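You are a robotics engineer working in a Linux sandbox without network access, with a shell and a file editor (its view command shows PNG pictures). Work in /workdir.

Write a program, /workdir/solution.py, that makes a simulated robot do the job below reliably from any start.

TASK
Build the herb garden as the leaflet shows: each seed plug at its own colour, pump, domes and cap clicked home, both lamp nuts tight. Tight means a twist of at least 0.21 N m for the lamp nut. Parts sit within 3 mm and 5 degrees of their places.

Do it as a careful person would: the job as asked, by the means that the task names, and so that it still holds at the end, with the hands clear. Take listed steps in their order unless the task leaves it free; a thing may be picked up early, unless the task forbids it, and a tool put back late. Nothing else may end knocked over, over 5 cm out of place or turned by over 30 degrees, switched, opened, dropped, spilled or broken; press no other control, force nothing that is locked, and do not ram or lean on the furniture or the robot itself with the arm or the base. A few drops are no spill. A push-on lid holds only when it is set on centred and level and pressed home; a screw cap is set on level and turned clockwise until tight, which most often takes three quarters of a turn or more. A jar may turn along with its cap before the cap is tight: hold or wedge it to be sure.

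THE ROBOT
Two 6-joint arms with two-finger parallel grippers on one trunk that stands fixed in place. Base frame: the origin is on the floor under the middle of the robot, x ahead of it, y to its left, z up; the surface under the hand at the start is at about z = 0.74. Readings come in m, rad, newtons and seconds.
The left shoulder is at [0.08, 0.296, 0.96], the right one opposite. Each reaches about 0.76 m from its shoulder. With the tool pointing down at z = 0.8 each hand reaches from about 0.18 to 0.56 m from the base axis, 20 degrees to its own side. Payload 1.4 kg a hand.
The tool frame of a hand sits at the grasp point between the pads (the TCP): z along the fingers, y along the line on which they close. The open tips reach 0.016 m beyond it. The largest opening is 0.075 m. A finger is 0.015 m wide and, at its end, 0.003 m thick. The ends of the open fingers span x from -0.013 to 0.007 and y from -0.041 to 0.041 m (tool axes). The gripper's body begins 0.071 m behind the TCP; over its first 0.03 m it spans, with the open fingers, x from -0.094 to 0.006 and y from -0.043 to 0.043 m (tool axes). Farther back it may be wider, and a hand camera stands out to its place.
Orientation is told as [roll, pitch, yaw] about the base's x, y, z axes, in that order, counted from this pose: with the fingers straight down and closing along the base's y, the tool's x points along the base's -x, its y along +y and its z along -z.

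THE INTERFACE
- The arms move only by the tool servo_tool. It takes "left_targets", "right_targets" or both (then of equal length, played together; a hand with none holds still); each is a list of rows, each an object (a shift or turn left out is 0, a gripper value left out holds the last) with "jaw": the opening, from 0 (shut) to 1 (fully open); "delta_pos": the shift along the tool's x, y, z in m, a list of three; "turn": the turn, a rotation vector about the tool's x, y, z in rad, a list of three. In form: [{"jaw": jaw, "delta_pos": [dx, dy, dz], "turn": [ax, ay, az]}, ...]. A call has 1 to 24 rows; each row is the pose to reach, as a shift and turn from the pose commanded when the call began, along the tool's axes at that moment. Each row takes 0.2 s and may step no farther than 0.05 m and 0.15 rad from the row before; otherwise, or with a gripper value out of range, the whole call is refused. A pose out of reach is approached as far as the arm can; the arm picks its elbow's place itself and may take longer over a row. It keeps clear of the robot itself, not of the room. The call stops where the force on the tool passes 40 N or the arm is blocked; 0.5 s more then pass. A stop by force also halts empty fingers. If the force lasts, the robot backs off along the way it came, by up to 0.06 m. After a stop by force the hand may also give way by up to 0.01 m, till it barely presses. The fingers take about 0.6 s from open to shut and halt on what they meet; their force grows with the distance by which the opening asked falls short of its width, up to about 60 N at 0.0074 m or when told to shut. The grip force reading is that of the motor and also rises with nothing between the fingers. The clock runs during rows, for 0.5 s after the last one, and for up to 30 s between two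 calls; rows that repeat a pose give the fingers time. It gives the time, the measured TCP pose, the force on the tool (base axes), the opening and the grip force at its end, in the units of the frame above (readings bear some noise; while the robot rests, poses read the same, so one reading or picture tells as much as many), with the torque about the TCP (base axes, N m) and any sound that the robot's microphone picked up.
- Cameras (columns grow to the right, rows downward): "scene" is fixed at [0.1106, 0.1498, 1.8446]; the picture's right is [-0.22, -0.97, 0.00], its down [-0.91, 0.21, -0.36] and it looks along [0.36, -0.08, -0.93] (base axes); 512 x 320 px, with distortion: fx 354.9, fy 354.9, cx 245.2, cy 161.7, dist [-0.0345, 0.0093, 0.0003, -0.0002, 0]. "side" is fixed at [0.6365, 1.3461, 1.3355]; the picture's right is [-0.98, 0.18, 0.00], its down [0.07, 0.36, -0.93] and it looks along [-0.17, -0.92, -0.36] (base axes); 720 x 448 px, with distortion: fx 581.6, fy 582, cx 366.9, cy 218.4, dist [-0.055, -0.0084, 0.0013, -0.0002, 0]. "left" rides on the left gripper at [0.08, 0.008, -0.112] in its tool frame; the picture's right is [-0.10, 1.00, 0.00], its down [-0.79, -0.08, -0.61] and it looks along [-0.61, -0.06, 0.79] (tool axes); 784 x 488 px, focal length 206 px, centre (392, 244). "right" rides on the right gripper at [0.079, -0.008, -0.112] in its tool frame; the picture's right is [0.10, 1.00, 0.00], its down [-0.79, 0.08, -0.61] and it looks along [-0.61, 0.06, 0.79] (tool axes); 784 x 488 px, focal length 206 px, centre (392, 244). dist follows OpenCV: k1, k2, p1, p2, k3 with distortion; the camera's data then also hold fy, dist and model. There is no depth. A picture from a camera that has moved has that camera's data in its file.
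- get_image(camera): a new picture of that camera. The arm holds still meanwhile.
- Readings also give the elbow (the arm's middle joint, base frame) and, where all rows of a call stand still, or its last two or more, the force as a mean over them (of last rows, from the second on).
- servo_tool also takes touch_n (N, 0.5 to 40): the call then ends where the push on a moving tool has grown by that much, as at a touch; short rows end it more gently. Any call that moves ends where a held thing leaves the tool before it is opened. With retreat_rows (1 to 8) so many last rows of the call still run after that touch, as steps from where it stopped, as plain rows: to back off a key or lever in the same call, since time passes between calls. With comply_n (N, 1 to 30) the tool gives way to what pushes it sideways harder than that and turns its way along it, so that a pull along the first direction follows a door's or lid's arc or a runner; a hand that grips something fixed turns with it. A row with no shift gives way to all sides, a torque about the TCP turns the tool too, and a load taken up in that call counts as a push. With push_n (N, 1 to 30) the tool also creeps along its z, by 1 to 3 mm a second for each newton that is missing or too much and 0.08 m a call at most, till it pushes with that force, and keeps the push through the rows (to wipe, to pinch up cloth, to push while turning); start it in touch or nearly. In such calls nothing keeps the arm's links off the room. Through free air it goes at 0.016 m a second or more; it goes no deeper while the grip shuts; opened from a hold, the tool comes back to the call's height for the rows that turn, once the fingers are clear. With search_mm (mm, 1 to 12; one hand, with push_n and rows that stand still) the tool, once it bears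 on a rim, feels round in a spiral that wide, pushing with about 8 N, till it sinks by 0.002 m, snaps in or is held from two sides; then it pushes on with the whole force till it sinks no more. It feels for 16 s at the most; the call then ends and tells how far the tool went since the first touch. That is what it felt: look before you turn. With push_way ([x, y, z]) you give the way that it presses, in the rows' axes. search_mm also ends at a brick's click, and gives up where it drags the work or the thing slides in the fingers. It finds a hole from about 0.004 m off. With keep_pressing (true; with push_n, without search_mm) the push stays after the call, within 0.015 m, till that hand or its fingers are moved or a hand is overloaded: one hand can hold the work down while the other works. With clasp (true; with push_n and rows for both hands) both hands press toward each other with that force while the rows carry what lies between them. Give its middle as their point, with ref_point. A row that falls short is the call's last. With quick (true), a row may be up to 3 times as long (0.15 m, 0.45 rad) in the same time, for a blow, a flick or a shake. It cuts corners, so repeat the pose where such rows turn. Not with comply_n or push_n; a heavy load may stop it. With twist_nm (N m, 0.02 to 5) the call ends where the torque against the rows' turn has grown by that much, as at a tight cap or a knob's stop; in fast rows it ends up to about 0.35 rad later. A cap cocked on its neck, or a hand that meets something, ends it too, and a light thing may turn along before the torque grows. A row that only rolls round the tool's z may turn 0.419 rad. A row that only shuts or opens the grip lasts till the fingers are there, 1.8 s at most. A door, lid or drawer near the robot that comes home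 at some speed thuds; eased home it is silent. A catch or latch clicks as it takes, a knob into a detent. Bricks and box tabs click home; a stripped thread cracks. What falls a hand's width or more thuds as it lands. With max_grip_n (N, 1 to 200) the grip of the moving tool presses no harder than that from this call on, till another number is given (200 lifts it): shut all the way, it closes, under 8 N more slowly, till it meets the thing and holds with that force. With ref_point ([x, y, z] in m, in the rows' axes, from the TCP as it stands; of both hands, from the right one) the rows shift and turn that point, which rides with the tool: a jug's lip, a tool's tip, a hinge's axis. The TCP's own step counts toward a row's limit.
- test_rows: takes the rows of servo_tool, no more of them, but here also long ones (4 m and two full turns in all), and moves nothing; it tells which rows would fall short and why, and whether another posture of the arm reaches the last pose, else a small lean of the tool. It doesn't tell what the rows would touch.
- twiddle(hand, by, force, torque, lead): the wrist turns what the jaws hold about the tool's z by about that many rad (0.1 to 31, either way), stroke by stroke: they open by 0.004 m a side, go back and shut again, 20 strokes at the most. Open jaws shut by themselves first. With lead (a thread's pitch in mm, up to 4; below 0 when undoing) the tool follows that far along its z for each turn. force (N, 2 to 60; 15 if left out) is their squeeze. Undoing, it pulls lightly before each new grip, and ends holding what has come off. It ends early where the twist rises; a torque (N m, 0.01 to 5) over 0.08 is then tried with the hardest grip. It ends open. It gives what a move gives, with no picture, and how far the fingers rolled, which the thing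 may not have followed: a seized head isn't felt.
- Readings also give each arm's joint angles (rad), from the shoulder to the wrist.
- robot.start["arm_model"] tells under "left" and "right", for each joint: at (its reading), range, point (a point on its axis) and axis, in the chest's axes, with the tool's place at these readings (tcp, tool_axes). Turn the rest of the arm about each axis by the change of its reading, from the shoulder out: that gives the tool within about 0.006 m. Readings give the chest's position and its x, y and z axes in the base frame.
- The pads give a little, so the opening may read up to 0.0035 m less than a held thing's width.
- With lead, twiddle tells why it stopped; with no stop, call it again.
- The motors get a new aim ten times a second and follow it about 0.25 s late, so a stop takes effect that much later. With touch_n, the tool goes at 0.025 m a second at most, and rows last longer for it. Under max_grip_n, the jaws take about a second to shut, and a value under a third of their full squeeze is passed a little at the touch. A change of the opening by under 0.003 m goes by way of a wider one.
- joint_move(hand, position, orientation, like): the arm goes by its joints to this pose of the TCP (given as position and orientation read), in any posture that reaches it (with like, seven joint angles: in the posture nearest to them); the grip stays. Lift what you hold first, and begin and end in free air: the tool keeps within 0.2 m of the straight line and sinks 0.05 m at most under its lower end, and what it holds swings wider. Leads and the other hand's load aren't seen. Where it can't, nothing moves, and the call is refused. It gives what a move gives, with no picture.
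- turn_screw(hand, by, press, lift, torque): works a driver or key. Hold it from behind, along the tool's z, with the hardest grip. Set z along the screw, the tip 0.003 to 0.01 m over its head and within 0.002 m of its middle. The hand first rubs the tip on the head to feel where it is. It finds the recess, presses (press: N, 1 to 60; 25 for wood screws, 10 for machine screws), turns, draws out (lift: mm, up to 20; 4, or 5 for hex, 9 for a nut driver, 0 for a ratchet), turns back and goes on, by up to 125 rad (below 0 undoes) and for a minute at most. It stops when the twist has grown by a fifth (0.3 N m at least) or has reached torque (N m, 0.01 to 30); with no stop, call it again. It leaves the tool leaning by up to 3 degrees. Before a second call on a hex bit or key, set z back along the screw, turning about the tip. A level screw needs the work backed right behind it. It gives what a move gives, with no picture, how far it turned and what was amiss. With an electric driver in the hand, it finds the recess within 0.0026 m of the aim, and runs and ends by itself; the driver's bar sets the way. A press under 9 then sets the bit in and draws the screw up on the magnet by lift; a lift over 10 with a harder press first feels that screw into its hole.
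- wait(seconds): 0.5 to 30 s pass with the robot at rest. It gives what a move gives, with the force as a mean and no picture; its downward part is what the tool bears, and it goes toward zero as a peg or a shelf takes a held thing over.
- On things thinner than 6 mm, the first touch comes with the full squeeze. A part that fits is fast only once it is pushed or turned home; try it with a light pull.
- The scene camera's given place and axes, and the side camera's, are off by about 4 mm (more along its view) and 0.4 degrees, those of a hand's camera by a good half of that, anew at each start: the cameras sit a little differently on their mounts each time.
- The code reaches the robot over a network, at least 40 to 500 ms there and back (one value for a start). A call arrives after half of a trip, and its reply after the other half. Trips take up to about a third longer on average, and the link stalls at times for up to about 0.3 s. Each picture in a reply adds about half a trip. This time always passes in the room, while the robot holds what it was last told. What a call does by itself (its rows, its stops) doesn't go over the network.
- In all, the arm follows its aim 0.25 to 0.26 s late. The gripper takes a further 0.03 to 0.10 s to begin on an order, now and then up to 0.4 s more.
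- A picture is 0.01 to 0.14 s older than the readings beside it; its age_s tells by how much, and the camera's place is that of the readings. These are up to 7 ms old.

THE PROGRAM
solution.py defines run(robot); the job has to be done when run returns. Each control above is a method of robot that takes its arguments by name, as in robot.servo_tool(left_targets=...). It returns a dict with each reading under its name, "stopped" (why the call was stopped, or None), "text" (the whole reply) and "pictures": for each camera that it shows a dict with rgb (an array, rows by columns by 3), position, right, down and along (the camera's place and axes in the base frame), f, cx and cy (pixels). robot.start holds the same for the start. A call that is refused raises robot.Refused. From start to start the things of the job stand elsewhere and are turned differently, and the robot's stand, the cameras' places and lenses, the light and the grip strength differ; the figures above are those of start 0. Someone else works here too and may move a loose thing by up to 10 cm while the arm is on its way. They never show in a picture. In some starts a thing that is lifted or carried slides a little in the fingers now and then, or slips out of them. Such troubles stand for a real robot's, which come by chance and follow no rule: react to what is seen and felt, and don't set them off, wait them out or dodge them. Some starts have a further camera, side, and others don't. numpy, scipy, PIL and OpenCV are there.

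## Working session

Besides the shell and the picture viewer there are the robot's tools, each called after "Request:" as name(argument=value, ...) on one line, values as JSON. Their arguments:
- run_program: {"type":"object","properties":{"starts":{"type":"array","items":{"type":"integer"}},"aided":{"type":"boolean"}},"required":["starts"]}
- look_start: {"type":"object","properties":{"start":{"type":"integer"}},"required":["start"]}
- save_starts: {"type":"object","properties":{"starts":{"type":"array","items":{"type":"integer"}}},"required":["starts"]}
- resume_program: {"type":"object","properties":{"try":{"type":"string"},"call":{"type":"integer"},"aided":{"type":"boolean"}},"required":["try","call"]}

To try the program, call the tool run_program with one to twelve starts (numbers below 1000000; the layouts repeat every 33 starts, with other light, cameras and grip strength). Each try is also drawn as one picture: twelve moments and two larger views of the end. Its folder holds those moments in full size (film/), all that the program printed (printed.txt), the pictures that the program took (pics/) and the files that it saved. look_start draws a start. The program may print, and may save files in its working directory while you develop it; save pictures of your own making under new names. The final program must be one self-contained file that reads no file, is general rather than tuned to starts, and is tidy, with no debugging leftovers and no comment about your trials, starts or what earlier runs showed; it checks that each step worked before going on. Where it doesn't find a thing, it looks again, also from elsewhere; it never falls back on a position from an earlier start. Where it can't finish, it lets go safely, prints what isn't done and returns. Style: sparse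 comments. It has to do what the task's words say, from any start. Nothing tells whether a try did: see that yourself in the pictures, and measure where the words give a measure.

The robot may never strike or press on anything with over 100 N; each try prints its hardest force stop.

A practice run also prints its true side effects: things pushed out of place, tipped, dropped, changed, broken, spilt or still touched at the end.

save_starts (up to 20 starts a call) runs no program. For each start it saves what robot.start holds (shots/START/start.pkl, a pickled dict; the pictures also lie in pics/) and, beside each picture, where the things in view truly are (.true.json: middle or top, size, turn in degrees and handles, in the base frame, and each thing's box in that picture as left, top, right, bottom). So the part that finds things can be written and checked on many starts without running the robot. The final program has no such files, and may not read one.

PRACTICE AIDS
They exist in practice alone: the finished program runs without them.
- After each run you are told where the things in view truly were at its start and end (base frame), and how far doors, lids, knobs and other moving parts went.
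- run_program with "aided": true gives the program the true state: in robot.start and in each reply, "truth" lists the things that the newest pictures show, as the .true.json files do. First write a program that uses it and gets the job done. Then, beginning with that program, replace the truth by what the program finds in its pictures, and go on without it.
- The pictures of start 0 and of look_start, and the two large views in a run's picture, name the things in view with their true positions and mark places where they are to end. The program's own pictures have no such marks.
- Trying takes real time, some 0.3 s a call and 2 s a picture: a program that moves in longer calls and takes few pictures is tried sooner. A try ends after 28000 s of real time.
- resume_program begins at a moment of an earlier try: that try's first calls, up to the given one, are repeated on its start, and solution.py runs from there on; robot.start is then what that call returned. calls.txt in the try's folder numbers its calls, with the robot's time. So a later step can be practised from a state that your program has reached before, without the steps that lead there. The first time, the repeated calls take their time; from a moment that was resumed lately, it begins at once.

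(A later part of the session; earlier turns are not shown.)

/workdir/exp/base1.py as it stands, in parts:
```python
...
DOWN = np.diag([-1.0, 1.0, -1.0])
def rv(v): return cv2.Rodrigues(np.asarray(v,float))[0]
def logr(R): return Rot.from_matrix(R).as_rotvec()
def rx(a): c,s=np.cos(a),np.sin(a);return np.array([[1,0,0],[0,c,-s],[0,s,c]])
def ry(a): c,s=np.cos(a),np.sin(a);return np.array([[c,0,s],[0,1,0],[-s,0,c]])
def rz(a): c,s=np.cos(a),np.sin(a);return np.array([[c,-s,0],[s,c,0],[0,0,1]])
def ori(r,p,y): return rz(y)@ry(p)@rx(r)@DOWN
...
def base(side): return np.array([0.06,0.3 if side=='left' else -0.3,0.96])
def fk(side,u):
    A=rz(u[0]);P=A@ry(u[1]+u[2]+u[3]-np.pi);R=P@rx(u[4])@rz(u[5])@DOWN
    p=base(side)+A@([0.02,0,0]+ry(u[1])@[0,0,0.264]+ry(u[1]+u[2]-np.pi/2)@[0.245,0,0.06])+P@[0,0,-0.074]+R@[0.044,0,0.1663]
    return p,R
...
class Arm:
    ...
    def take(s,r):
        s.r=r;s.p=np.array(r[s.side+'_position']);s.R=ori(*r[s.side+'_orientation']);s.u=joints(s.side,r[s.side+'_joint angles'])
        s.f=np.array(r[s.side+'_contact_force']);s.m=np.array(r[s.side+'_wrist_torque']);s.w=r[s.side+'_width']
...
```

View /workdir/v/a.png

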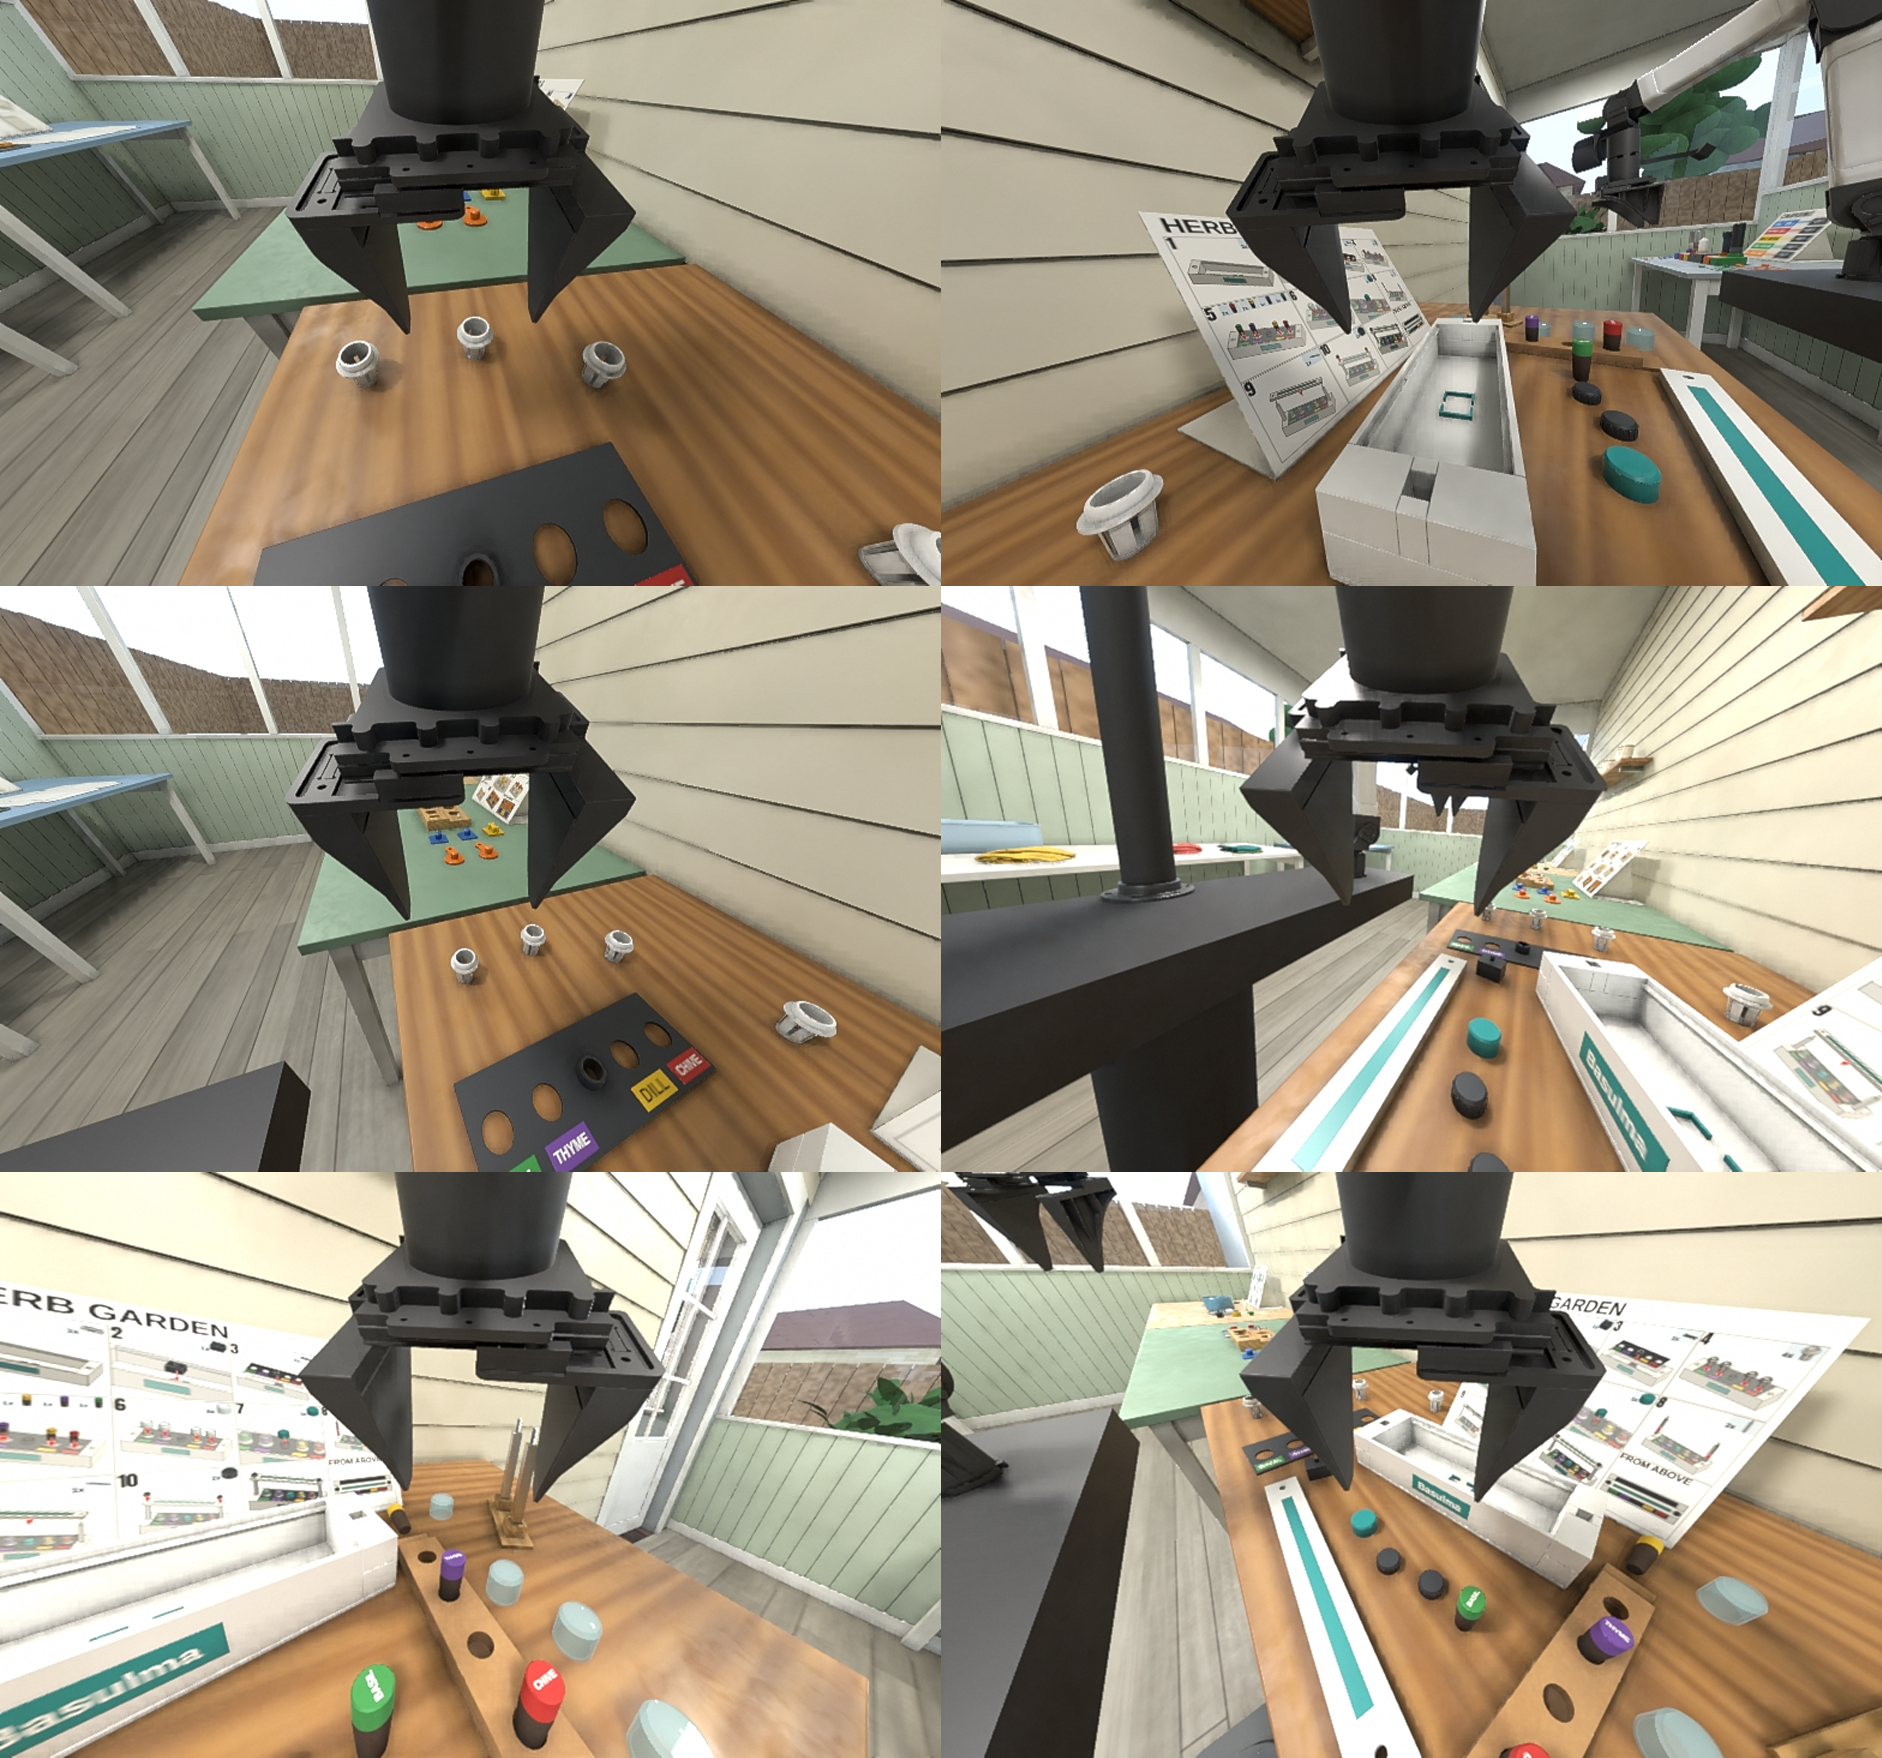

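```bash
cd /workdir; cat > exp/manh.py <<'E'
import sys;sys.path.insert(0,'/workdir/exp')
from base1 import *
def gmask(side):
    m=np.zeros((488,784),np.uint8)
    P=np.array([(343,196),(350,310),(432,310),(434,198),(452,198),(555,305),(530,368),(485,415),(490,488),(322,488),(325,412),(282,378),(245,312),(330,196)])
    if side=='right': P[:,0]=784-P[:,0]
    cv2.fillPoly(m,[P],1);return cv2.dilate(m,np.ones((13,13),np.uint8))
lsd=cv2.createLineSegmentDetector(0)
def segs(e):
    c=e['pic'];g=cv2.cvtColor(c['rgb'],cv2.COLOR_RGB2GRAY);S=lsd.detect(g)[0][:,0];m=gmask(e['side'])
    ln=np.hypot(S[:,2]-S[:,0],S[:,3]-S[:,1]);mid=(S[:,:2]+S[:,2:])/2
    k=(ln>15)&(m[np.clip(mid[:,1].astype(int),0,487),np.clip(mid[:,0].astype(int),0,783)]==0);S=S[k]+0.5;ln=ln[k]
    a=np.c_[(S[:,:2]-[392,244])/c['f'],np.ones(len(S))];b=np.c_[(S[:,2:]-[392,244])/c['f'],np.ones(len(S))]
    a/=np.linalg.norm(a,axis=1)[:,None];b/=np.linalg.norm(b,axis=1)[:,None]
    n=np.cross(a,b);s=np.linalg.norm(n,axis=1);return n/s[:,None],np.hypot(0.3/ln,0.001)
def manh(n,sig,R0):
    R=R0.copy()
    for t in [0.08,0.06,0.04,0.03,0.02,0.015,0.01,0.007,0.004,0.002,0,0,0]:
        N=n@R.T;k=np.abs(N).argmin(1);r=N[np.arange(len(N)),k];J=np.cross(N,np.eye(3)[k])
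        s=np.hypot(t,2*sig);w=1/sig**(2 if t<0.01 else 1)/(1+(r/s)**2)**3
        H=J.T@(J*w[:,None]);d=-np.linalg.solve(H+np.eye(3)*10,J.T@(w*r));R=rv(d)@R
    return R,H
def load(run): return [e for e in pickle.load(open(f'/workdir/runs/{run}/log.pkl','rb'))['log'] if e['k']=='pic' and e['cam'] in('left','right')]
def camR(c): return np.array([c['right'],c['down'],c['along']]).T
if __name__=='__main__':
    for e in load(sys.argv[1]):
        R0=camR(e['pic']);R,H=manh(*segs(e),R0)
        print(e['side'][0],e['u'].round(2),np.degrees(logr(R@R0.T)).round(2),np.degrees(np.sqrt(np.diag(np.linalg.inv(H)))).round(2))
E
python3 exp/manh.py 006_start0
```

```text
l [0.44 0.62 1.29 1.12 0.15 1.03] [ 0.83 -1.01  0.26] [0.05 0.05 0.06]
l [0.27 0.64 1.13 1.41 0.   0.13] [ 1.15 -1.8   0.64] [0.06 0.09 0.08]
l [-0.17  0.97  0.58  1.42  0.1   0.66] [ 0.46 -1.65 -0.02] [0.05 0.11 0.19]
l [-0.04  0.5   1.55  0.61 -0.58 -0.78] [ 0.22 -1.1   1.13] [0.06 0.07 0.11]
l [ 0.33  0.37  1.58  0.68 -0.4  -0.58] [ 0.55 -1.28  0.83] [0.03 0.04 0.06]
l [-0.12  0.27  1.57  0.92 -0.5  -0.87] [ 0.3  -1.55  0.86] [0.06 0.06 0.09]
l [0.19 0.87 0.84 1.34 0.04 0.66] [ 0.81 -1.35  0.03] [0.05 0.06 0.1 ]
l [ 0.38 -0.09  1.81  1.2   0.25  0.91] [ 0.56 -1.45  0.37] [0.04 0.05 0.05]
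l [-1.    0.61  1.12  0.86  0.36  0.54] [-0.51 -1.31  1.08] [0.04 0.04 0.08]
l [-0.89  0.26  1.68  0.7   0.54  0.72] [-0.27 -1.22  0.32] [0.02 0.07 0.05]
l [-0.4  -0.11  1.86  0.97 -0.05 -0.15] [-0.08 -1.95  0.98] [0.04 0.04 0.05]
l [-0.3  -0.43  2.09  1.08  0.57  0.93] [ 0.16 -1.64  0.16] [0.05 0.04 0.06]
l [-0.45  0.68  0.94  1.   -0.41 -0.65] [-0.08 -1.86  1.27] [0.06 0.06 0.08]
l [ 0.34 -0.01  2.13  0.84 -0.07 -0.28] [ 0.86 -1.54  0.4 ] [0.03 0.06 0.04]
l [-0.74  0.6   1.1   0.88 -0.15 -0.26] [-0.34 -1.7   0.96] [0.05 0.05 0.07]
l [-0.38  0.41  1.35  0.8   0.19  0.28] [ 0.07 -1.47  0.4 ] [0.02 0.07 0.07]
l [-0.19  0.35  1.7   1.04  0.13  1.13] [ 0.72 -1.41  0.03] [0.06 0.04 0.05]
l [-0.94  0.58  1.33  0.83  0.31  0.66] [-0.52 -1.36  0.7 ] [0.03 0.04 0.08]
l [-0.63  0.09  1.88  0.86  0.15  0.42] [-0.09 -2.03  0.86] [0.03 0.04 0.06]
l [ 0.24  0.5   1.18  1.15 -0.08 -0.3 ] [ 0.93 -1.68  0.86] [0.03 0.08 0.08]
l [-0.81  1.01  0.56  1.37 -0.09 -0.5 ] [-0.37 -1.84  0.4 ] [0.05 0.07 0.07]
l [-0.32 -0.04  1.76  0.95  0.4   0.68] [ 0.02 -1.53  0.35] [0.04 0.06 0.07]
l [-0.39 -0.07  2.14  0.83 -0.27 -0.89] [-0.   -2.04  0.99] [0.05 0.06 0.08]
l [-0.49  0.86  0.82  0.91 -0.4  -0.64] [-0.18 -1.83  1.24] [0.05 0.06 0.09]
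l [0.46 0.32 1.5  0.98 0.16 0.46] [ 0.77 -1.28  0.45] [0.04 0.04 0.06]
l [-0.3  -0.02  1.83  0.78 -0.57 -0.72] [ 0.14 -1.58  1.14] [0.04 0.05 0.06]
r [0.6  0.51 1.21 0.79 0.17 0.21] [-1.89  0.54  3.01] [0.08 0.07 0.1 ]
r [0.52 0.35 1.75 1.01 0.01 0.04] [-0.26  2.37  5.17] [0.06 0.05 0.05]
r [0.55 0.29 1.71 0.91 0.69 1.19] [-0.08 -0.61  3.5 ] [0.04 0.11 0.07]
r [0.89 0.6  1.37 1.02 0.06 0.27] [-1.11  1.51  4.84] [0.08 0.1  0.07]
r [0.79 0.56 1.49 0.74 0.25 0.55] [-1.7   0.91  4.19] [0.05 0.07 0.09]
r [ 0.58  0.42  1.56  0.96 -0.59 -1.23] [ 1.04  4.36 -1.25] [0.11 0.06 0.16]
r [0.85 0.47 1.42 1.05 0.21 0.87] [-1.6   0.65  4.6 ] [0.04 0.09 0.07]
r [ 0.47  0.21  1.66  1.26  0.   -0.8 ] [-0.13  1.99  5.35] [0.04 0.06 0.04]
r [0.9  0.82 1.   1.11 0.43 1.13] [-1.06  0.02  4.22] [0.03 0.07 0.09]
r [0.7  0.46 1.35 1.04 0.02 0.03] [-1.98  1.41  5.44] [0.05 0.04 0.06]
r [ 0.65  0.59  1.07  1.24 -0.13 -0.56] [-2.12  2.14  5.43] [0.03 0.07 0.08]
r [ 0.67  0.45  1.68  1.07 -0.   -0.92] [-0.99  2.42  4.95] [0.04 0.06 0.03]
r [ 0.67  0.56  1.01  1.38 -0.07 -0.57] [-1.6   1.87  4.6 ] [0.04 0.05 0.06]
r [0.32 0.8  1.07 0.81 0.42 0.69] [-0.35  0.84  2.11] [0.08 0.1  0.13]
r [ 0.74  0.32  1.76  0.78 -0.18 -0.58] [-2.74  2.08  5.5 ] [0.03 0.08 0.05]
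r [ 0.71  0.55  1.24  0.87 -0.38 -0.68] [-0.38 -1.06 -5.  ] [0.05 0.07 0.1 ]
r [ 0.44  0.46  1.4   1.23 -0.05 -0.46] [-0.73  2.14  4.81] [0.04 0.07 0.06]
r [ 0.6   0.43  1.6   0.8  -0.12 -0.37] [-2.45  2.52  4.83] [0.03 0.08 0.08]
r [0.75 0.72 0.74 1.06 0.28 0.41] [-2.22 -0.76  3.69] [0.05 0.08 0.08]
r [0.5  0.47 1.19 1.45 0.09 1.07] [-0.11  2.55  4.72] [0.04 0.1  0.06]
r [0.55 0.7  1.03 1.32 0.23 1.17] [-0.74  1.32  4.37] [0.05 0.1  0.09]
r [ 0.52  0.44  1.43  1.13 -0.07 -0.49] [-1.14  2.42  5.44] [0.04 0.07 0.06]
r [ 0.83  0.64  1.04  1.22 -0.06 -0.25] [-2.3   1.47  4.67] [0.05 0.04 0.05]
r [ 0.57  0.36  1.41  1.4  -0.02  0.76] [-0.17  2.73  4.67] [0.06 0.09 0.07]
r [0.7  0.43 1.42 0.96 0.31 0.74] [-1.75  0.36  4.68] [0.06 0.09 0.09]
r [ 0.41  0.65  1.21  1.11 -0.2  -0.92] [-1.1   3.    5.12] [0.05 0.04 0.07]
```

```bash
cd /workdir; cat > exp/sfm.py <<'E'
from manh import *
from scipy.optimize import least_squares
import scipy.sparse as sp, scipy.sparse.linalg as spl, itertools
def best_manh(n,sig,R0,rng=0.12):
    g=np.arange(-rng,rng+1e-9,0.012);G=np.array(list(itertools.product(g,g,g)));G=G[np.linalg.norm(G,axis=1)<rng*1.1]
    Rs=Rot.from_rotvec(G).as_matrix()@R0
    r=np.abs(np.einsum('gij,nj->gni',Rs,n)).min(2);sc=(np.exp(-(r/np.hypot(0.01,sig))**2/2)/sig).sum(1)
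    R=Rs[sc.argmax()]
    for t in [0.01,0.007,0.004,0.002,0,0,0]:
        N=n@R.T;k=np.abs(N).argmin(1);r=N[np.arange(len(N)),k];J=np.cross(N,np.eye(3)[k])
        s=np.hypot(t,2*sig);w=1/sig**2/(1+(r/s)**2)**3
        H=J.T@(J*w[:,None]);d=-np.linalg.solve(H+np.eye(3)*10,J.T@(w*r));R=rv(d)@R
    return R,H
FACES=[np.array([[0,-1,0],[-1,0,0],[0,0,-1.]]).T]+[rz(a)@np.array([[0,-1,0],[0,0,-1],[1,0,0.]]).T for a in (0,np.pi/2,-np.pi/2)]+[ry(0.68)@np.array([[0,-1,0],[0,0,-1],[1,0,0.]]).T]
sift=cv2.SIFT_create(1500,contrastThreshold=0.015,enable_precise_upscale=True)
def feats(e):
    c=e['pic'];K=np.array([[c['f'],0,391.5],[0,c['f'],243.5],[0,0,1]]);Kv=np.array([[330,0,450],[0,330,450],[0,0,1.]])
    g=cv2.cvtColor(c['rgb'],cv2.COLOR_RGB2GRAY);out=[]
    for F in FACES:
        H=Kv@F.T@e['Rc']@np.linalg.inv(K)
        yy,xx=np.mgrid[:488,:784];m=((1-gmask(e['side']))*((H[2,0]*xx+H[2,1]*yy+H[2,2])>0)).astype(np.uint8)
        w=cv2.warpPerspective(g,H,(900,900));mw=cv2.erode(cv2.warpPerspective(m,H,(900,900)),np.ones((9,9),np.uint8))
        kp=sift.detect(w,mw);kp=list({k.pt:k for k in kp if k.size<12}.values())
        for k in kp:k.angle=0
        if len(kp)<3: out.append(None);continue
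        kp,d=sift.compute(w,kp);P=np.array([k.pt for k in kp]);r=np.c_[P,np.ones(len(P))]@np.linalg.inv(Kv).T@F.T
        out.append((r/np.linalg.norm(r,axis=1)[:,None],np.sqrt(d/d.sum(1)[:,None])))
    return out
def sfm(run):
    E=load(run)
    for e in E:
        e['Rc'],e['H']=best_manh(*segs(e),camR(e['pic']));e['F']=feats(e);e['c']=e['pic']['position'].copy()
    par={}
    def find(a):
        while par.setdefault(a,a)!=a: a=par[a]
        return a
    rng=np.random.default_rng(0)
    for i,j in itertools.combinations(range(len(E)),2):
        A=[];B=[];I=[]
        for f in range(len(FACES)):
            a,b=E[i]['F'][f],E[j]['F'][f]
            if a is None or b is None: continue
            D=2-2*a[1]@b[1].T;k=D.argmin(1);s=np.partition(D,1,axis=1);ok=(s[:,0]<0.55*s[:,1])&(D.argmin(0)[k]==np.arange(len(k)))&(s[:,0]<0.12)
            for m in np.where(ok)[0]: A.append(a[0][m]);B.append(b[0][k[m]]);I.append(((i,f,m),(j,f,k[m])))
        if len(A)<12: continue
        A=np.array(A);B=np.array(B);t=E[j]['c']-E[i]['c']+rng.normal(0,0.012,(1500,3))
        n=np.cross(t[:,None],A[None]);r=np.abs((n*B).sum(2))/np.linalg.norm(n,axis=2);b=(r<0.005).sum(1).argmax()
        if (r[b]<0.005).sum()<10: continue
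        for m in np.where(r[b]<0.006)[0]: par[find(I[m][0])]=find(I[m][1])
    T={}
    for a in list(par): T.setdefault(find(a),[]).append(a)
    T=[t for t in T.values() if len(t)>=3 and len({a[0] for a in t})==len(t)]
    X=[];ci=[];pi=[];ob=[]
    for t in T:
        r=np.array([E[i]['F'][f][0][m] for i,f,m in t]);c=np.array([E[i]['c'] for i,f,m in t]);M=np.eye(3)-r[:,:,None]*r[:,None]
        if np.linalg.eigvalsh(M.sum(0))[0]<0.003: continue
        x=np.linalg.solve(M.sum(0),(M@c[:,:,None]).sum(0)[:,0]);d=x-c;cs=(d*r).sum(1)/np.linalg.norm(d,axis=1)
        if cs.min()<0.99: continue
        for (i,f,m),a in zip(t,r): ci.append(i);pi.append(len(X));ob.append(E[i]['Rc'].T@a)
        X.append(x)
    X=np.array(X);ci=np.array(ci);pi=np.array(pi);ob=np.array(ob);C=np.array([e['c'] for e in E]);C0=C.copy();R=np.array([e['Rc'] for e in E]);R0=R.copy();n=len(E)
    for s in [0.05,0.03,0.02,0.01,0.01,0.005,0.005,0.003,0.003]+[0.0015]*10:
        d=X[pi]-C[ci];L=np.linalg.norm(d,axis=1);d/=L[:,None];o=np.einsum('nij,nj->ni',R[ci],ob);r=d-o
        w=1/np.sqrt(1+(r*r).sum(1)/s**2)/0.001
        Jx=(np.eye(3)-d[:,:,None]*d[:,None])/L[:,None,None];Jr=-np.cross(np.eye(3)[None],o[:,None]).transpose(0,2,1)
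        V=np.concatenate([-Jx,Jr,Jx],2)*w[:,None,None];col=np.c_[ci[:,None]*6+np.arange(6),6*n+pi[:,None]*3+np.arange(3)]
        J=sp.csr_matrix((V.ravel(),(np.repeat(np.arange(3*len(r)),9),np.repeat(col[:,None],3,1).ravel())),shape=(3*len(r),6*n+3*len(X)))
        Pm=sp.block_diag([b for e in E for b in (np.eye(3)/0.02**2,e['H']*0.5+np.eye(3)*100)]+[sp.eye(3*len(X))*0.01])
        x0=np.r_[np.c_[C-C0,[logr(a@b.T) for a,b in zip(R,R0)]].ravel(),np.zeros(3*len(X))]
        dx=-spl.spsolve((J.T@J+Pm).tocsc(),J.T@(r*w[:,None]).ravel()+Pm@x0,permc_spec='MMD_AT_PLUS_A');dc=dx[:6*n].reshape(n,6)
        C+=dc[:,:3];R=Rot.from_rotvec(dc[:,3:]).as_matrix()@R;X+=dx[6*n:].reshape(-1,3)
    rr=np.linalg.norm(r,axis=1);print(len(X),'pts',len(r),'obs med',np.median(rr))
    out=[]
    for i,e in enumerate(E):
        out.append(dict(side=e['side'],u=e['u'],cu=e['cu'],p=e['p'],R=e['R'],w=e['w'],c0=C0[i],R0=camR(e['pic']),c=C[i],Rc=R[i],Rm=R0[i],n=int(((ci==i)&(rr<0.003)).sum()),rgb=e['pic']['rgb']))
    pickle.dump((out,X),open(f'/workdir/runs/{run}/sfm.pkl','wb'));return out
if __name__=='__main__':
    for run in sys.argv[1:]:
        out=sfm(run);print([o['n'] for o in out]);print(np.array([np.degrees(np.linalg.norm(logr(o['Rc']@o['Rm'].T))) for o in out]).round(2))
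E
cd exp; export OMP_NUM_THREADS=1; (time python3 sfm.py 006_start0 006_start10) 2>&1 & python3 sfm.py 006_start4; wait
```

```text
4392 pts 24877 obs med 0.0006106089514536772
[9, 606, 657, 173, 145, 324, 208, 47, 565, 470, 320, 345, 642, 607, 650, 439, 194, 412, 150, 586, 398, 846, 665, 509, 45, 668, 974, 310, 101, 421, 235, 583, 279, 473, 247, 639, 565, 383, 511, 257, 380, 555, 471, 418, 605, 621, 348, 498, 718, 596, 382, 539]
[0.07 0.15 4.34 0.08 0.03 0.03 0.07 0.23 0.13 0.02 0.21 0.06 0.07 0.08 0.05 0.93 0.07 0.13 0.06 0.09 3.95 0.1  0.09 2.1  0.11 0.11 0.26 0.07 0.08 0.06 0.19 0.16 0.13
 0.07 0.08 0.1  0.1  0.09 0.07 2.06 0.08 0.1  0.08 0.08 0.24 0.15 0.2  0.03 0.03 0.09 0.21 0.16]
4450 pts 26126 obs med 0.0006028863822376442
[15, 799, 588, 340, 246, 578, 326, 129, 635, 515, 308, 566, 676, 361, 645, 556, 629, 410, 326, 458, 398, 770, 614, 625, 57, 821, 776, 260, 210, 440, 375, 557, 305, 518, 81, 489, 469, 249, 419, 288, 226, 511, 377, 267, 666, 709, 439, 322, 513, 722, 501, 689]
[0.05 0.18 5.08 0.33 0.07 0.35 0.05 0.26 0.16 0.07 0.23 0.21 0.07 0.07 0.06 0.07 0.01 0.13 0.08 0.04 0.07 0.11 0.1  0.32 0.06 0.08 0.31 0.02 0.35 0.64 0.57 0.26 0.21
 0.12 0.19 0.04 0.14 0.07 0.23 0.4  0.07 0.09 0.16 0.06 0.39 0.45 0.17 0.07 0.03 0.22 0.14 0.04]
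3662 pts 21310 obs med 0.0006659667485083761
[19, 679, 89, 295, 144, 488, 410, 159, 511, 271, 202, 490, 369, 159, 335, 301, 492, 323, 146, 168, 154, 485, 364, 316, 119, 476, 553, 262, 167, 466, 454, 421, 289, 645, 126, 326, 518, 309, 446, 188, 259, 451, 539, 296, 754, 694, 447, 454, 399, 608, 598, 487]
[0.07 0.41 6.29 0.02 0.08 0.09 0.19 0.11 0.19 0.19 0.25 0.21 0.25 0.08 0.24 0.14 2.16 0.13 0.13 0.11 0.08 0.09 0.26 0.47 0.11 0.06 0.25 0.15 0.34 0.16 0.16 2.6  0.2
 0.14 0.18 0.19 0.11 0.14 0.11 0.27 0.11 0.21 0.11 0.1  0.37 0.09 0.21 0.12 0.11 0.11 0.15 3.05]

real	3m59.544s
user	3m33.261s
sys	0m32.461s
```

```bash
cd /workdir/exp; cat > fitk.py <<'E'
from manh import *
from scipy.optimize import least_squares
def frames(side,u):
    A=rz(u[0]);P=A@ry(u[1]+u[2]+u[3]-np.pi);R=P@rx(u[4])@rz(u[5])@DOWN
    b=base(side);s=b+A@[0.02,0,0];e=s+A@ry(u[1])@[0,0,0.264];w=e+A@ry(u[1]+u[2]-np.pi/2)@[0.245,0,0.06];W=w+P@[0,0,-0.074];p=W+R@[0.044,0,0.1663]
    return np.array([b,s,e,w,W,W]),np.array([[0,0,1],A[:,1],A[:,1],A[:,1],P[:,0],-R[:,2]]),p,R
def grav(side,u):
    P,A,p,R=frames(side,u)
    ms=[(1,1.47,(P[1]+P[2])/2),(2,0.98,(P[2]+P[3])/2),(3,0.47,P[4]+A[4]*0.05+(P[3]-P[4])*0.2),(4,0.4,P[4]),(5,0.55,P[4]+R@[0.005,0,0.08])]
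    return np.array([sum(A[j]@np.cross(c-P[j],[0,0,-9.81*m]) for k,m,c in ms if k>=j) for j in range(6)])
if __name__=='__main__':
  for run in sys.argv[2:]:
    O,X=pickle.load(open(f'/workdir/runs/{run}/sfm.pkl','rb'))
    O=[o for o in O if o['n']>140 and np.degrees(np.linalg.norm(logr(o['Rc']@o['Rm'].T)))<0.7]
    for o in O:o['g']=grav(o['side'],o['u'])
    def res(x,full=False):
        r=[]
        for o in O:
            y=x[7:31] if o['side']=='left' else x[31:]
            p,R=fk(o['side'],o['u']+y[:6]+y[6:12]*o['g']*0.1+y[18:24]*np.tanh(o['g']/0.05));cp=o['R'].T@(o['c0']-o['p']);cR=o['R'].T@o['R0']
            c=p+R@(cp+y[12:15]);Rc=R@rv(y[15:18])@cR
            ct=rv(x[3:6])@(o['c']-[0.4,0,1])*(1+x[6])+[0.4,0,1]+x[:3];Rt=rv(x[3:6])@o['Rc']
            r.append(np.r_[(ct-c)/0.001,logr(Rt@Rc.T)/0.002])
        if full: return np.array(r)
        s=np.r_[[0.05]*6,[0.1]*6,[0.002]*3,[0.004]*3,[0.01]*6]
        return np.r_[np.ravel(r),x[7:31]/s,x[31:]/s]
    s=least_squares(res,np.zeros(55),loss='soft_l1');x=s.x;r=res(x,True)
    print(run,'glob',x[:7]);
    for y in (x[7:31],x[31:]): print(' off',np.degrees(y[:6]).round(2),'k',(y[6:12]*100).round(1),'bl',np.degrees(y[18:]).round(2),'cam',y[12:18])
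    print(' rms mm',r[:,:3].std(0),'deg',np.degrees(r[:,3:].std(0)*0.002))
    if sys.argv[1]=='v':
      for o,a in zip(O,r):
        P,A,p,R=frames(o['side'],o['u']);J=np.r_[np.cross(A,o['c0']-P).T/0.001,A.T/0.002]
        print(o['side'][0],np.degrees(np.linalg.solve(J,a)).round(2),o['g'].round(2),((o['cu']-o['u'])*1e3).round(0),o['u'].round(1))
E
python3 fitk.py n 006_start10 006_start4;python3 fitk.py v 006_start0
```

```text
006_start10 glob [-0.0035 -0.0003 -0.0035 -0.0027  0.0138 -0.01    0.0071]
 off [-0.77  0.22  0.63 -0.44 -0.27 -3.6 ] k [ 0.   0.6 -0.9 14.7  7.3 -0. ] bl [-0.    0.01  0.02 -0.01  0.38 -0.  ] cam [ 0.0004  0.0012 -0.0008 -0.0033 -0.006  -0.0003]
 off [-0.33  0.45  1.06  1.2  -1.05 -2.55] k [ 0.   1.  -3.5 10.4 13.8 -0.1] bl [-0.    0.02  0.04  0.01  0.29 -0.08] cam [ 0.0002  0.0012 -0.0028 -0.0032 -0.0013 -0.0003]
 rms mm [0.6208 0.8476 0.5998] deg [0.1462 0.1576 0.2796]
006_start4 glob [-0.0127  0.0082  0.0002 -0.0023  0.0162  0.0288 -0.004 ]
 off [ 1.62  0.28  1.77  5.39 -0.4   2.66] k [-0.   0.5 -4.4 15.8 13.3  0.1] bl [-0.    0.01  0.06  0.12  0.6   0.08] cam [-0.0016  0.0008 -0.0008 -0.0019 -0.0062 -0.0007]
 off [ 1.91 -0.21  1.61  1.52 -1.45 -0.77] k [ 0.   0.1 -1.   6.5  8.   0.1] bl [ 0.   -0.01  0.06  0.03  0.37  0.06] cam [-0.0023  0.0004 -0.0015  0.0003 -0.0016 -0.0001]
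 rms mm [0.9493 0.7861 0.9507] deg [0.1533 0.1633 0.296 ]
006_start0 glob [ 0.0012 -0.017  -0.0037  0.0014  0.0135 -0.0319  0.0186]
 off [-1.97  0.56  0.17 -1.38  0.36  0.49] k [-0.   0.4 -1.3 10.1 16.8  0. ] bl [ 0.    0.02  0.01 -0.05  0.32  0.02] cam [ 0.0018  0.0001 -0.0054 -0.0085 -0.008  -0.0002]
 off [-1.9   0.87  1.64  1.28  1.    5.05] k [ 0.   0.2 -3.7  9.8  6.6  0. ] bl [0.   0.03 0.06 0.02 0.41 0.05] cam [ 0.0014  0.     -0.0011 -0.0023 -0.0033 -0.0004]
 rms mm [0.8657 0.8114 0.4307] deg [0.1648 0.1537 0.2904]
l [ 0.16 -0.06  0.05 -0.03  0.09  0.21] [0.   9.74 4.87 0.14 0.   0.  ] [ -8.  18.  -9.   9. -10. -25.] [0.3 0.6 1.1 1.4 0.  0.1]
l [-0.12  0.14 -0.14  0.13  0.08  0.12] [ 0.    9.31  5.39  0.8   0.2  -0.  ] [  2. -21.  14.  -4. -26. -34.] [-0.   0.5  1.6  0.6 -0.6 -0.8]
l [ 0.11  0.12 -0.12  0.22 -0.18 -0.3 ] [ 0.    8.44  5.53  0.85  0.13 -0.  ] [  3. -19. -33.  31.  14.   9.] [ 0.3  0.4  1.6  0.7 -0.4 -0.6]
l [-0.   -0.03  0.11 -0.03 -0.07 -0.05] [ 0.    7.59  5.42  0.7   0.18 -0.  ] [ -7.  -5. -25.  28. -10. -14.] [-0.1  0.3  1.6  0.9 -0.5 -0.9]
l [-0.19  0.15 -0.25  0.01 -0.27 -0.18] [ 0.   11.24  5.04  0.34  0.   -0.  ] [  0.  19. -13.  25.  16.  31.] [0.2 0.9 0.8 1.3 0.  0.7]
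l [ 0.17  0.49 -0.81  0.56  0.07  0.29] [ 0.   10.26  5.6   0.89 -0.12 -0.  ] [ -1.  22. -21.  -4. -12. -30.] [-1.   0.6  1.1  0.9  0.4  0.5]
l [-0.14  0.17 -0.22  0.19 -0.08 -0.21] [ 0.    7.6   5.51  0.83 -0.18  0.  ] [  3. -19.  12. -26.  24.  20.] [-0.9  0.3  1.7  0.7  0.5  0.7]
l [-0.05 -0.05  0.02 -0.06  0.17  0.23] [0.   4.57 5.48 0.76 0.02 0.  ] [ -2. -13.  -7.  26. -35. -44.] [-0.4 -0.1  1.9  1.  -0.1 -0.1]
l [-0.01 -0.23  0.14 -0.18 -0.11 -0.29] [ 0.    2.04  5.39  0.71 -0.2  -0.  ] [ 8. -7. 13. 19. 24. 33.] [-0.3 -0.4  2.1  1.1  0.6  0.9]
l [ 0.2   0.37 -0.71  0.11 -0.01  0.09] [ 0.   10.57  5.5   0.86  0.14  0.  ] [ -6.  30. -39.  53. -26. -34.] [-0.4  0.7  0.9  1.  -0.4 -0.6]
l [-0.12  0.05 -0.02  0.13 -0.15 -0.15] [ 0.    4.88  4.95  0.45  0.02 -0.  ] [13. -6.  4. -0. 14. -8.] [ 0.3 -0.   2.1  0.8 -0.1 -0.3]
l [ 0.12  0.31 -0.57  0.19 -0.15  0.09] [ 0.   10.21  5.61  0.91  0.05  0.  ] [ -6.  15.   1.  21. -15. -18.] [-0.7  0.6  1.1  0.9 -0.1 -0.3]
l [-0.06  0.16 -0.15  0.13 -0.07 -0.23] [ 0.    8.9   5.65  0.92 -0.06  0.  ] [ -2. -31.   1.  15.  21.  27.] [-0.4  0.4  1.4  0.8  0.2  0.3]
l [-0.2   0.02 -0.11  0.06  0.13 -0.3 ] [ 0.    7.7   4.88  0.29 -0.03  0.  ] [  9. -23.  17.   6. -18.  20.] [-0.2  0.4  1.7  1.   0.1  1.1]
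l [-0.04  0.23 -0.48  0.27 -0.12  0.2 ] [ 0.    9.87  5.44  0.74 -0.11 -0.  ] [ -1.  22. -12. -20.  21. -25.] [-0.9  0.6  1.3  0.8  0.3  0.7]
l [-0.06  0.01 -0.06  0.05  0.41  0.29] [ 0.    6.05  5.28  0.62 -0.05  0.  ] [  3.   2.   3.  17. -23. -25.] [-0.6  0.1  1.9  0.9  0.1  0.4]
l [ 0.07 -0.11  0.28 -0.36  0.22  0.1 ] [0.   9.19 5.32 0.63 0.03 0.  ] [ -3.  33. -40.  41. -17. -17.] [ 0.2  0.5  1.2  1.1 -0.1 -0.3]
l [-0.12  1.07 -2.15  1.21 -0.09  0.05] [ 0.   11.94  5.07  0.48  0.02  0.  ] [  0.  16.  -1.  19.  -3. -12.] [-0.8  1.   0.6  1.4 -0.1 -0.5]
l [-0.2  -0.1   0.12 -0.1   0.07 -0.17] [ 0.    5.2   5.51  0.8  -0.14 -0.  ] [  9. -16.  19.  14.  16.  18.] [-0.3 -0.   1.8  1.   0.4  0.7]
l [ 0.07 -0.17  0.19 -0.2   0.06  0.36] [0.   4.53 5.12 0.55 0.09 0.  ] [ -8.  15.  13.  10. -17. -29.] [-0.4 -0.1  2.1  0.8 -0.3 -0.9]
l [ 0.12  0.23 -0.45 -0.03  0.02 -0.18] [ 0.   11.73  5.58  0.9   0.13  0.  ] [ -4.  13.   0.  28. -17.  16.] [-0.5  0.9  0.8  0.9 -0.4 -0.6]
l [ 0.05 -0.05  0.    0.02  0.09  0.11] [0.   5.47 5.61 0.88 0.19 0.  ] [-10.  20. -26.  19. -18. -23.] [-0.3 -0.   1.8  0.8 -0.6 -0.7]
r [-0.17 -0.1   0.21 -0.02 -0.07 -0.07] [ 0.    9.67  5.69  0.98 -0.05  0.  ] [  6.  22. -14. -23.  13.  22.] [0.6 0.5 1.2 0.8 0.2 0.2]
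r [ 0.26  0.22 -0.1  -0.01  0.2  -0.11] [ 0.    7.59  4.78  0.25 -0.    0.  ] [ -2. -25.   1.  17. -13. -22.] [0.5 0.4 1.7 1.  0.  0. ]
r [-0.14 -0.11  0.01 -0.42 -0.07 -0.43] [ 0.    7.47  5.18  0.53 -0.25  0.  ] [  5.  20. -25.  20.  23.  38.] [0.6 0.3 1.7 0.9 0.7 1.2]
r [-0.25  0.23 -0.49  0.03  0.38  0.35] [ 0.    9.65  5.1   0.43 -0.02  0.  ] [  6.  19. -17.  25. -24. -37.] [0.9 0.6 1.4 1.  0.1 0.3]
r [ 0.07  0.44 -0.48  0.29  0.05  0.04] [ 0.    9.59  5.27  0.68 -0.09  0.  ] [ -5. -26.  20. -33.  29.  28.] [0.8 0.6 1.5 0.7 0.2 0.6]
r [ 0.15  0.02 -0.19  0.01  0.02  0.21] [0.   8.45 5.16 0.49 0.21 0.  ] [ -5.  23. -20.  24. -20. -34.] [ 0.6  0.4  1.6  1.  -0.6 -1.2]
r [-0.2   0.3  -0.43  0.02 -0.06 -0.26] [ 0.    8.87  5.2   0.48 -0.07 -0.  ] [  8.  16. -11.  24.  15.  35.] [0.9 0.5 1.4 1.1 0.2 0.9]
r [ 0.22 -0.16  0.36 -0.5   0.5   0.09] [ 0.    6.63  4.94  0.22 -0.02  0.  ] [  0. -20.   8.  14. -10. -35.] [ 0.5  0.2  1.7  1.3  0.  -0.8]
r [ 0.27  0.32 -0.26  0.05  0.16  0.22] [ 0.    8.94  5.31  0.58 -0.01  0.  ] [ -3. -15.  -3.  16. -19. -30.] [0.7 0.5 1.4 1.  0.  0. ]
r [ 0.11  0.09 -0.13  0.1  -0.06  0.28] [0.   9.74 5.21 0.53 0.04 0.  ] [ -2.  25. -15.  17. -20. -36.] [ 0.6  0.6  1.1  1.2 -0.1 -0.6]
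r [-0.2   0.23 -0.07  0.11  0.05  0.24] [ 0.    8.13  4.62  0.13 -0.02 -0.  ] [  1. -36.  22. -35.  17. -25.] [ 0.7  0.4  1.7  1.1 -0.  -0.9]
r [-0.02 -0.25  0.23 -0.2   0.15 -0.32] [0.   9.4  5.06 0.46 0.01 0.  ] [  3.  12.   2.  35. -15.  31.] [ 0.7  0.6  1.   1.4 -0.1 -0.6]
r [-0.02  0.07 -0.35  0.34  0.06 -0.06] [ 0.   11.36  5.51  0.79 -0.15  0.  ] [ -4.  18. -19.  -1.  34.  40.] [0.3 0.8 1.1 0.8 0.4 0.7]
r [-0.12  0.19 -0.07 -0.33  0.12  0.44] [0.   7.69 5.15 0.59 0.06 0.  ] [  6. -27.  11.  23. -22. -46.] [ 0.7  0.3  1.8  0.8 -0.2 -0.6]
r [ 0.14  0.02 -0.14 -0.   -0.14  0.12] [0.   9.79 5.54 0.82 0.13 0.  ] [ -2.  27. -18.  27. -24. -14.] [ 0.7  0.6  1.2  0.9 -0.4 -0.7]
r [ 0.14 -0.22  0.34 -0.25 -0.28 -0.41] [ 0.    8.59  5.01  0.29  0.01 -0.  ] [  0. -34.  18.  16.  23.  24.] [ 0.4  0.5  1.4  1.2 -0.1 -0.5]
r [-0.17  0.18 -0.11  0.42  0.   -0.11] [0.   8.64 5.24 0.62 0.04 0.  ] [  8. -21.  14. -41. -22.  18.] [ 0.6  0.4  1.6  0.8 -0.1 -0.4]
r [-0.16  0.13 -0.32 -0.12 -0.16 -0.16] [ 0.   10.79  5.41  0.96 -0.09 -0.  ] [ 5.  5. 13. 25. 21. 31.] [0.7 0.7 0.7 1.1 0.3 0.4]
r [ 0.2  -0.06  0.08  0.01  0.2  -0.32] [ 0.    8.63  4.93  0.26 -0.02  0.  ] [ -3. -19.   6.   4. -15.  27.] [0.5 0.5 1.2 1.4 0.1 1.1]
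r [-0.13 -0.1   0.2  -0.09 -0.08 -0.18] [ 0.   10.28  5.05  0.34 -0.07  0.  ] [  7.  11. -12. -16.  17.  15.] [0.6 0.7 1.  1.3 0.2 1.2]
r [0.21 0.06 0.03 0.14 0.13 0.08] [0.   8.59 5.11 0.39 0.02 0.  ] [ -8. -27.  12.  10. -14. -36.] [ 0.5  0.4  1.4  1.1 -0.1 -0.5]
r [-0.25  0.14 -0.33  0.22 -0.13 -0.16] [ 0.   10.09  5.21  0.53  0.02  0.  ] [  7.  19. -15.  21.   5.  21.] [ 0.8  0.6  1.   1.2 -0.1 -0.3]
r [ 0.25 -0.05  0.12 -0.21 -0.13 -0.38] [0.   7.79 4.89 0.16 0.03 0.  ] [ -0. -22.  13.   6.  -9.  28.] [ 0.6  0.4  1.4  1.4 -0.   0.8]
r [-0.12 -0.01 -0.02  0.26 -0.14  0.15] [ 0.    8.77  5.37  0.64 -0.11 -0.  ] [  1.   7.  16. -39.  25. -10.] [0.7 0.4 1.4 1.  0.3 0.7]
r [ 0.16 -0.14  0.07 -0.04  0.03  0.12] [ 0.   10.1   5.16  0.44  0.06  0.  ] [ -9.  22. -19.  18. -11. -28.] [ 0.4  0.7  1.2  1.1 -0.2 -0.9]
```

```bash
cd /workdir/exp; python3 - <<'E'
import re
s=open('sfm.py').read()
s=s.replace("for e in E for b in (np.eye(3)/0.02**2,e['H']*0.5+np.eye(3)*100)]","for e,a,a0 in zip(E,R,R0) for b in (np.eye(3)/0.05**2,e['H']*0.1/(1+(np.linalg.norm(logr(a@a0.T))/(2*s))**2)**2+np.eye(3)*1)]")
s=s.replace("SIFT_create(1500","SIFT_create(800").replace("(1500,3)","(500,3)")
open('sfm.py','w').write(s)
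E
export OMP_NUM_THREADS=1; (python3 sfm.py 006_start0 006_start10 | grep pts) & python3 sfm.py 006_start4 | grep pts; wait; python3 fitk.py n 006_start10 006_start4 006_start0
```

```text
2994 pts 17914 obs med 0.0005585889773084245
3216 pts 19239 obs med 0.0005519433293513017
2861 pts 16890 obs med 0.0006020282461411096
006_start10 glob [-0.0032 -0.0002 -0.0027 -0.0005  0.0133 -0.0107  0.0068]
 off [-0.71  0.18  0.49 -0.33 -0.24 -3.65] k [ 0.   0.6 -0.7 15.3  5.3 -0. ] bl [ 0.    0.01  0.02 -0.01  0.43 -0.  ] cam [ 0.0003  0.0011 -0.0008 -0.0032 -0.0067 -0.0002]
 off [-0.24  0.73  0.49  1.3  -1.07 -2.54] k [-0.   0.5 -2.   8.8  9.5 -0.1] bl [-0.    0.03  0.02  0.01  0.31 -0.08] cam [ 0.0001  0.0011 -0.0024 -0.0035 -0.001  -0.0003]
 rms mm [0.6608 0.9014 0.5336] deg [0.1564 0.1574 0.2895]
006_start4 glob [-0.0124  0.0085  0.0001 -0.0014  0.0156  0.0283 -0.0034]
 off [ 1.69  0.3   1.54  5.45 -0.36  2.59] k [ 0.   0.6 -3.7 15.8  5.8  0.1] bl [-0.    0.01  0.05  0.12  0.77  0.06] cam [-0.0016  0.0006 -0.0009 -0.0011 -0.0081 -0.0006]
 off [ 1.93 -0.12  1.44  1.5  -1.45 -0.78] k [-0.   0.1 -0.6  6.2  8.6  0. ] bl [-0.   -0.    0.05  0.03  0.36  0.06] cam [-0.0023  0.0004 -0.0014  0.0002 -0.0013 -0.0001]
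 rms mm [0.8971 0.8089 0.9532] deg [0.1477 0.1622 0.2839]
006_start0 glob [ 0.0012 -0.017  -0.0038  0.0018  0.0134 -0.0322  0.018 ]
 off [-1.96  0.57  0.13 -1.4   0.36  0.49] k [ 0.   0.4 -1.1  9.9 16.3  0. ] bl [-0.    0.02  0.01 -0.05  0.32  0.02] cam [ 0.0018  0.     -0.0054 -0.0088 -0.0078 -0.0001]
 off [-1.9   0.91  1.45  1.34  0.98  5.05] k [ 0.   0.1 -3.3  9.3  6.7  0. ] bl [0.   0.03 0.05 0.02 0.42 0.04] cam [ 0.0014 -0.     -0.0009 -0.0024 -0.0033 -0.0004]
 rms mm [0.8762 0.816  0.4392] deg [0.1659 0.1565 0.2916]
```

```bash
cd /workdir/exp; python3 - <<'E'
from manh import *
for h in ('left','right'):
  G=[];C=[]
  for s in range(36):
    d=pickle.load(open(f'../shots/{s}/start.pkl','rb'));c=d['pictures'][h];Rt=ori(*d[h+'_orientation'])
    G.append(cv2.cvtColor(c['rgb'],cv2.COLOR_RGB2GRAY).astype(np.float32));C.append((Rt.T@(c['position']-d[h+'_position']),Rt.T@camR(c)))
  P=np.array([c[0] for c in C]);Rm=Rot.from_matrix([c[1] for c in C]).mean().as_matrix()
  print(h,P.mean(0),P.std(0),Rm.T,np.std([logr(c[1]@Rm.T) for c in C],0))
  x0,x1=(320,480) if h=='left' else (304,464)
  for s in range(1,8):
    W=np.eye(2,3,dtype=np.float32)
    cc,W=cv2.findTransformECC(G[0][338:385,x0:x1].copy(),G[s][338:385,x0:x1].copy(),W,cv2.MOTION_TRANSLATION,(3,100,1e-5),None,3)
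    pr=lambda c:(lambda v:206.5*v[:2]/v[2])(c[1].T@([-0.02,0,-0.08]-c[0]))
    print(s,round(cc,3),W[:,2],pr(C[s])-pr(C[0]))
E
```

```text
left [ 0.0796  0.008  -0.1118] [0.001  0.0008 0.0001] [[-0.0977  0.9952 -0.0003]
 [-0.7871 -0.0775 -0.6119]
 [-0.609  -0.0596  0.7909]] [0.001  0.001  0.0011]Traceback (most recent call last):
  File "<stdin>", line 12, in <module>
cv2.error: OpenCV(4.12.0) /io/opencv/modules/video/src/ecc.cpp:589: error: (-7:Iterations do not converge) The algorithm stopped before its convergence. The correlation is going to be minimized. Images may be uncorrelated or non-overlapped in function 'findTransformECC'
```

```bash
cd /workdir/exp; python3 - <<'E'
from manh import *
for h in ('left','right'):
  G=[];C=[]
  for s in range(36):
    d=pickle.load(open(f'../shots/{s}/start.pkl','rb'));c=d['pictures'][h];Rt=ori(*d[h+'_orientation'])
    G.append(cv2.cvtColor(c['rgb'],cv2.COLOR_RGB2GRAY).astype(np.float32));C.append((Rt.T@(c['position']-d[h+'_position']),Rt.T@camR(c)))
  P=np.array([c[0] for c in C]);Rm=Rot.from_matrix([c[1] for c in C]).mean().as_matrix()
  print(h,P.mean(0),P.std(0),Rm.T.ravel(),np.std([logr(c[1]@Rm.T) for c in C],0))
  A=[];B=[]
  for s in range(36):
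    row=G[s][440:480].mean(0);g=np.diff(row)
    def pk(g,a,b):
        i=a+g[a:b].argmax();w=np.maximum(g[i-5:i+6],0);return (w*np.arange(i-5,i+6)).sum()/w.sum()
    l,r=pk(-g,290,360),pk(g,430,500)
    pr=lambda c:(lambda v:206.5*v[:2]/v[2])(c[1].T@([-0.044,0,-0.118]-c[0]))
    A.append([(l+r)/2,r-l]);B.append([pr(C[s])[0],C[s][0][0]])
  A=np.array(A);B=np.array(B);print(A.std(0),B.std(0),np.corrcoef(A[:,0],B[:,0])[0,1],np.corrcoef(A[:,1],B[:,1])[0,1])
E
```

```text
left [ 0.0796  0.008  -0.1118] [0.001  0.0008 0.0001] [-0.0977  0.9952 -0.0003 -0.7871 -0.0775 -0.6119 -0.609  -0.0596  0.7909] [0.001  0.001  0.0011]
[3.5768 3.9565] [2.3976 0.001 ] -0.23603081887889502 -0.095217822760735
right [ 0.0794 -0.0079 -0.1125] [0.001  0.0009 0.0002] [ 0.0974  0.9952 -0.0002 -0.7872  0.0769 -0.6118 -0.6089  0.0597  0.791 ] [0.0012 0.001  0.0011]
[5.0384 6.9755] [2.5735 0.001 ] 0.08989782198565101 0.29578267083944504
```

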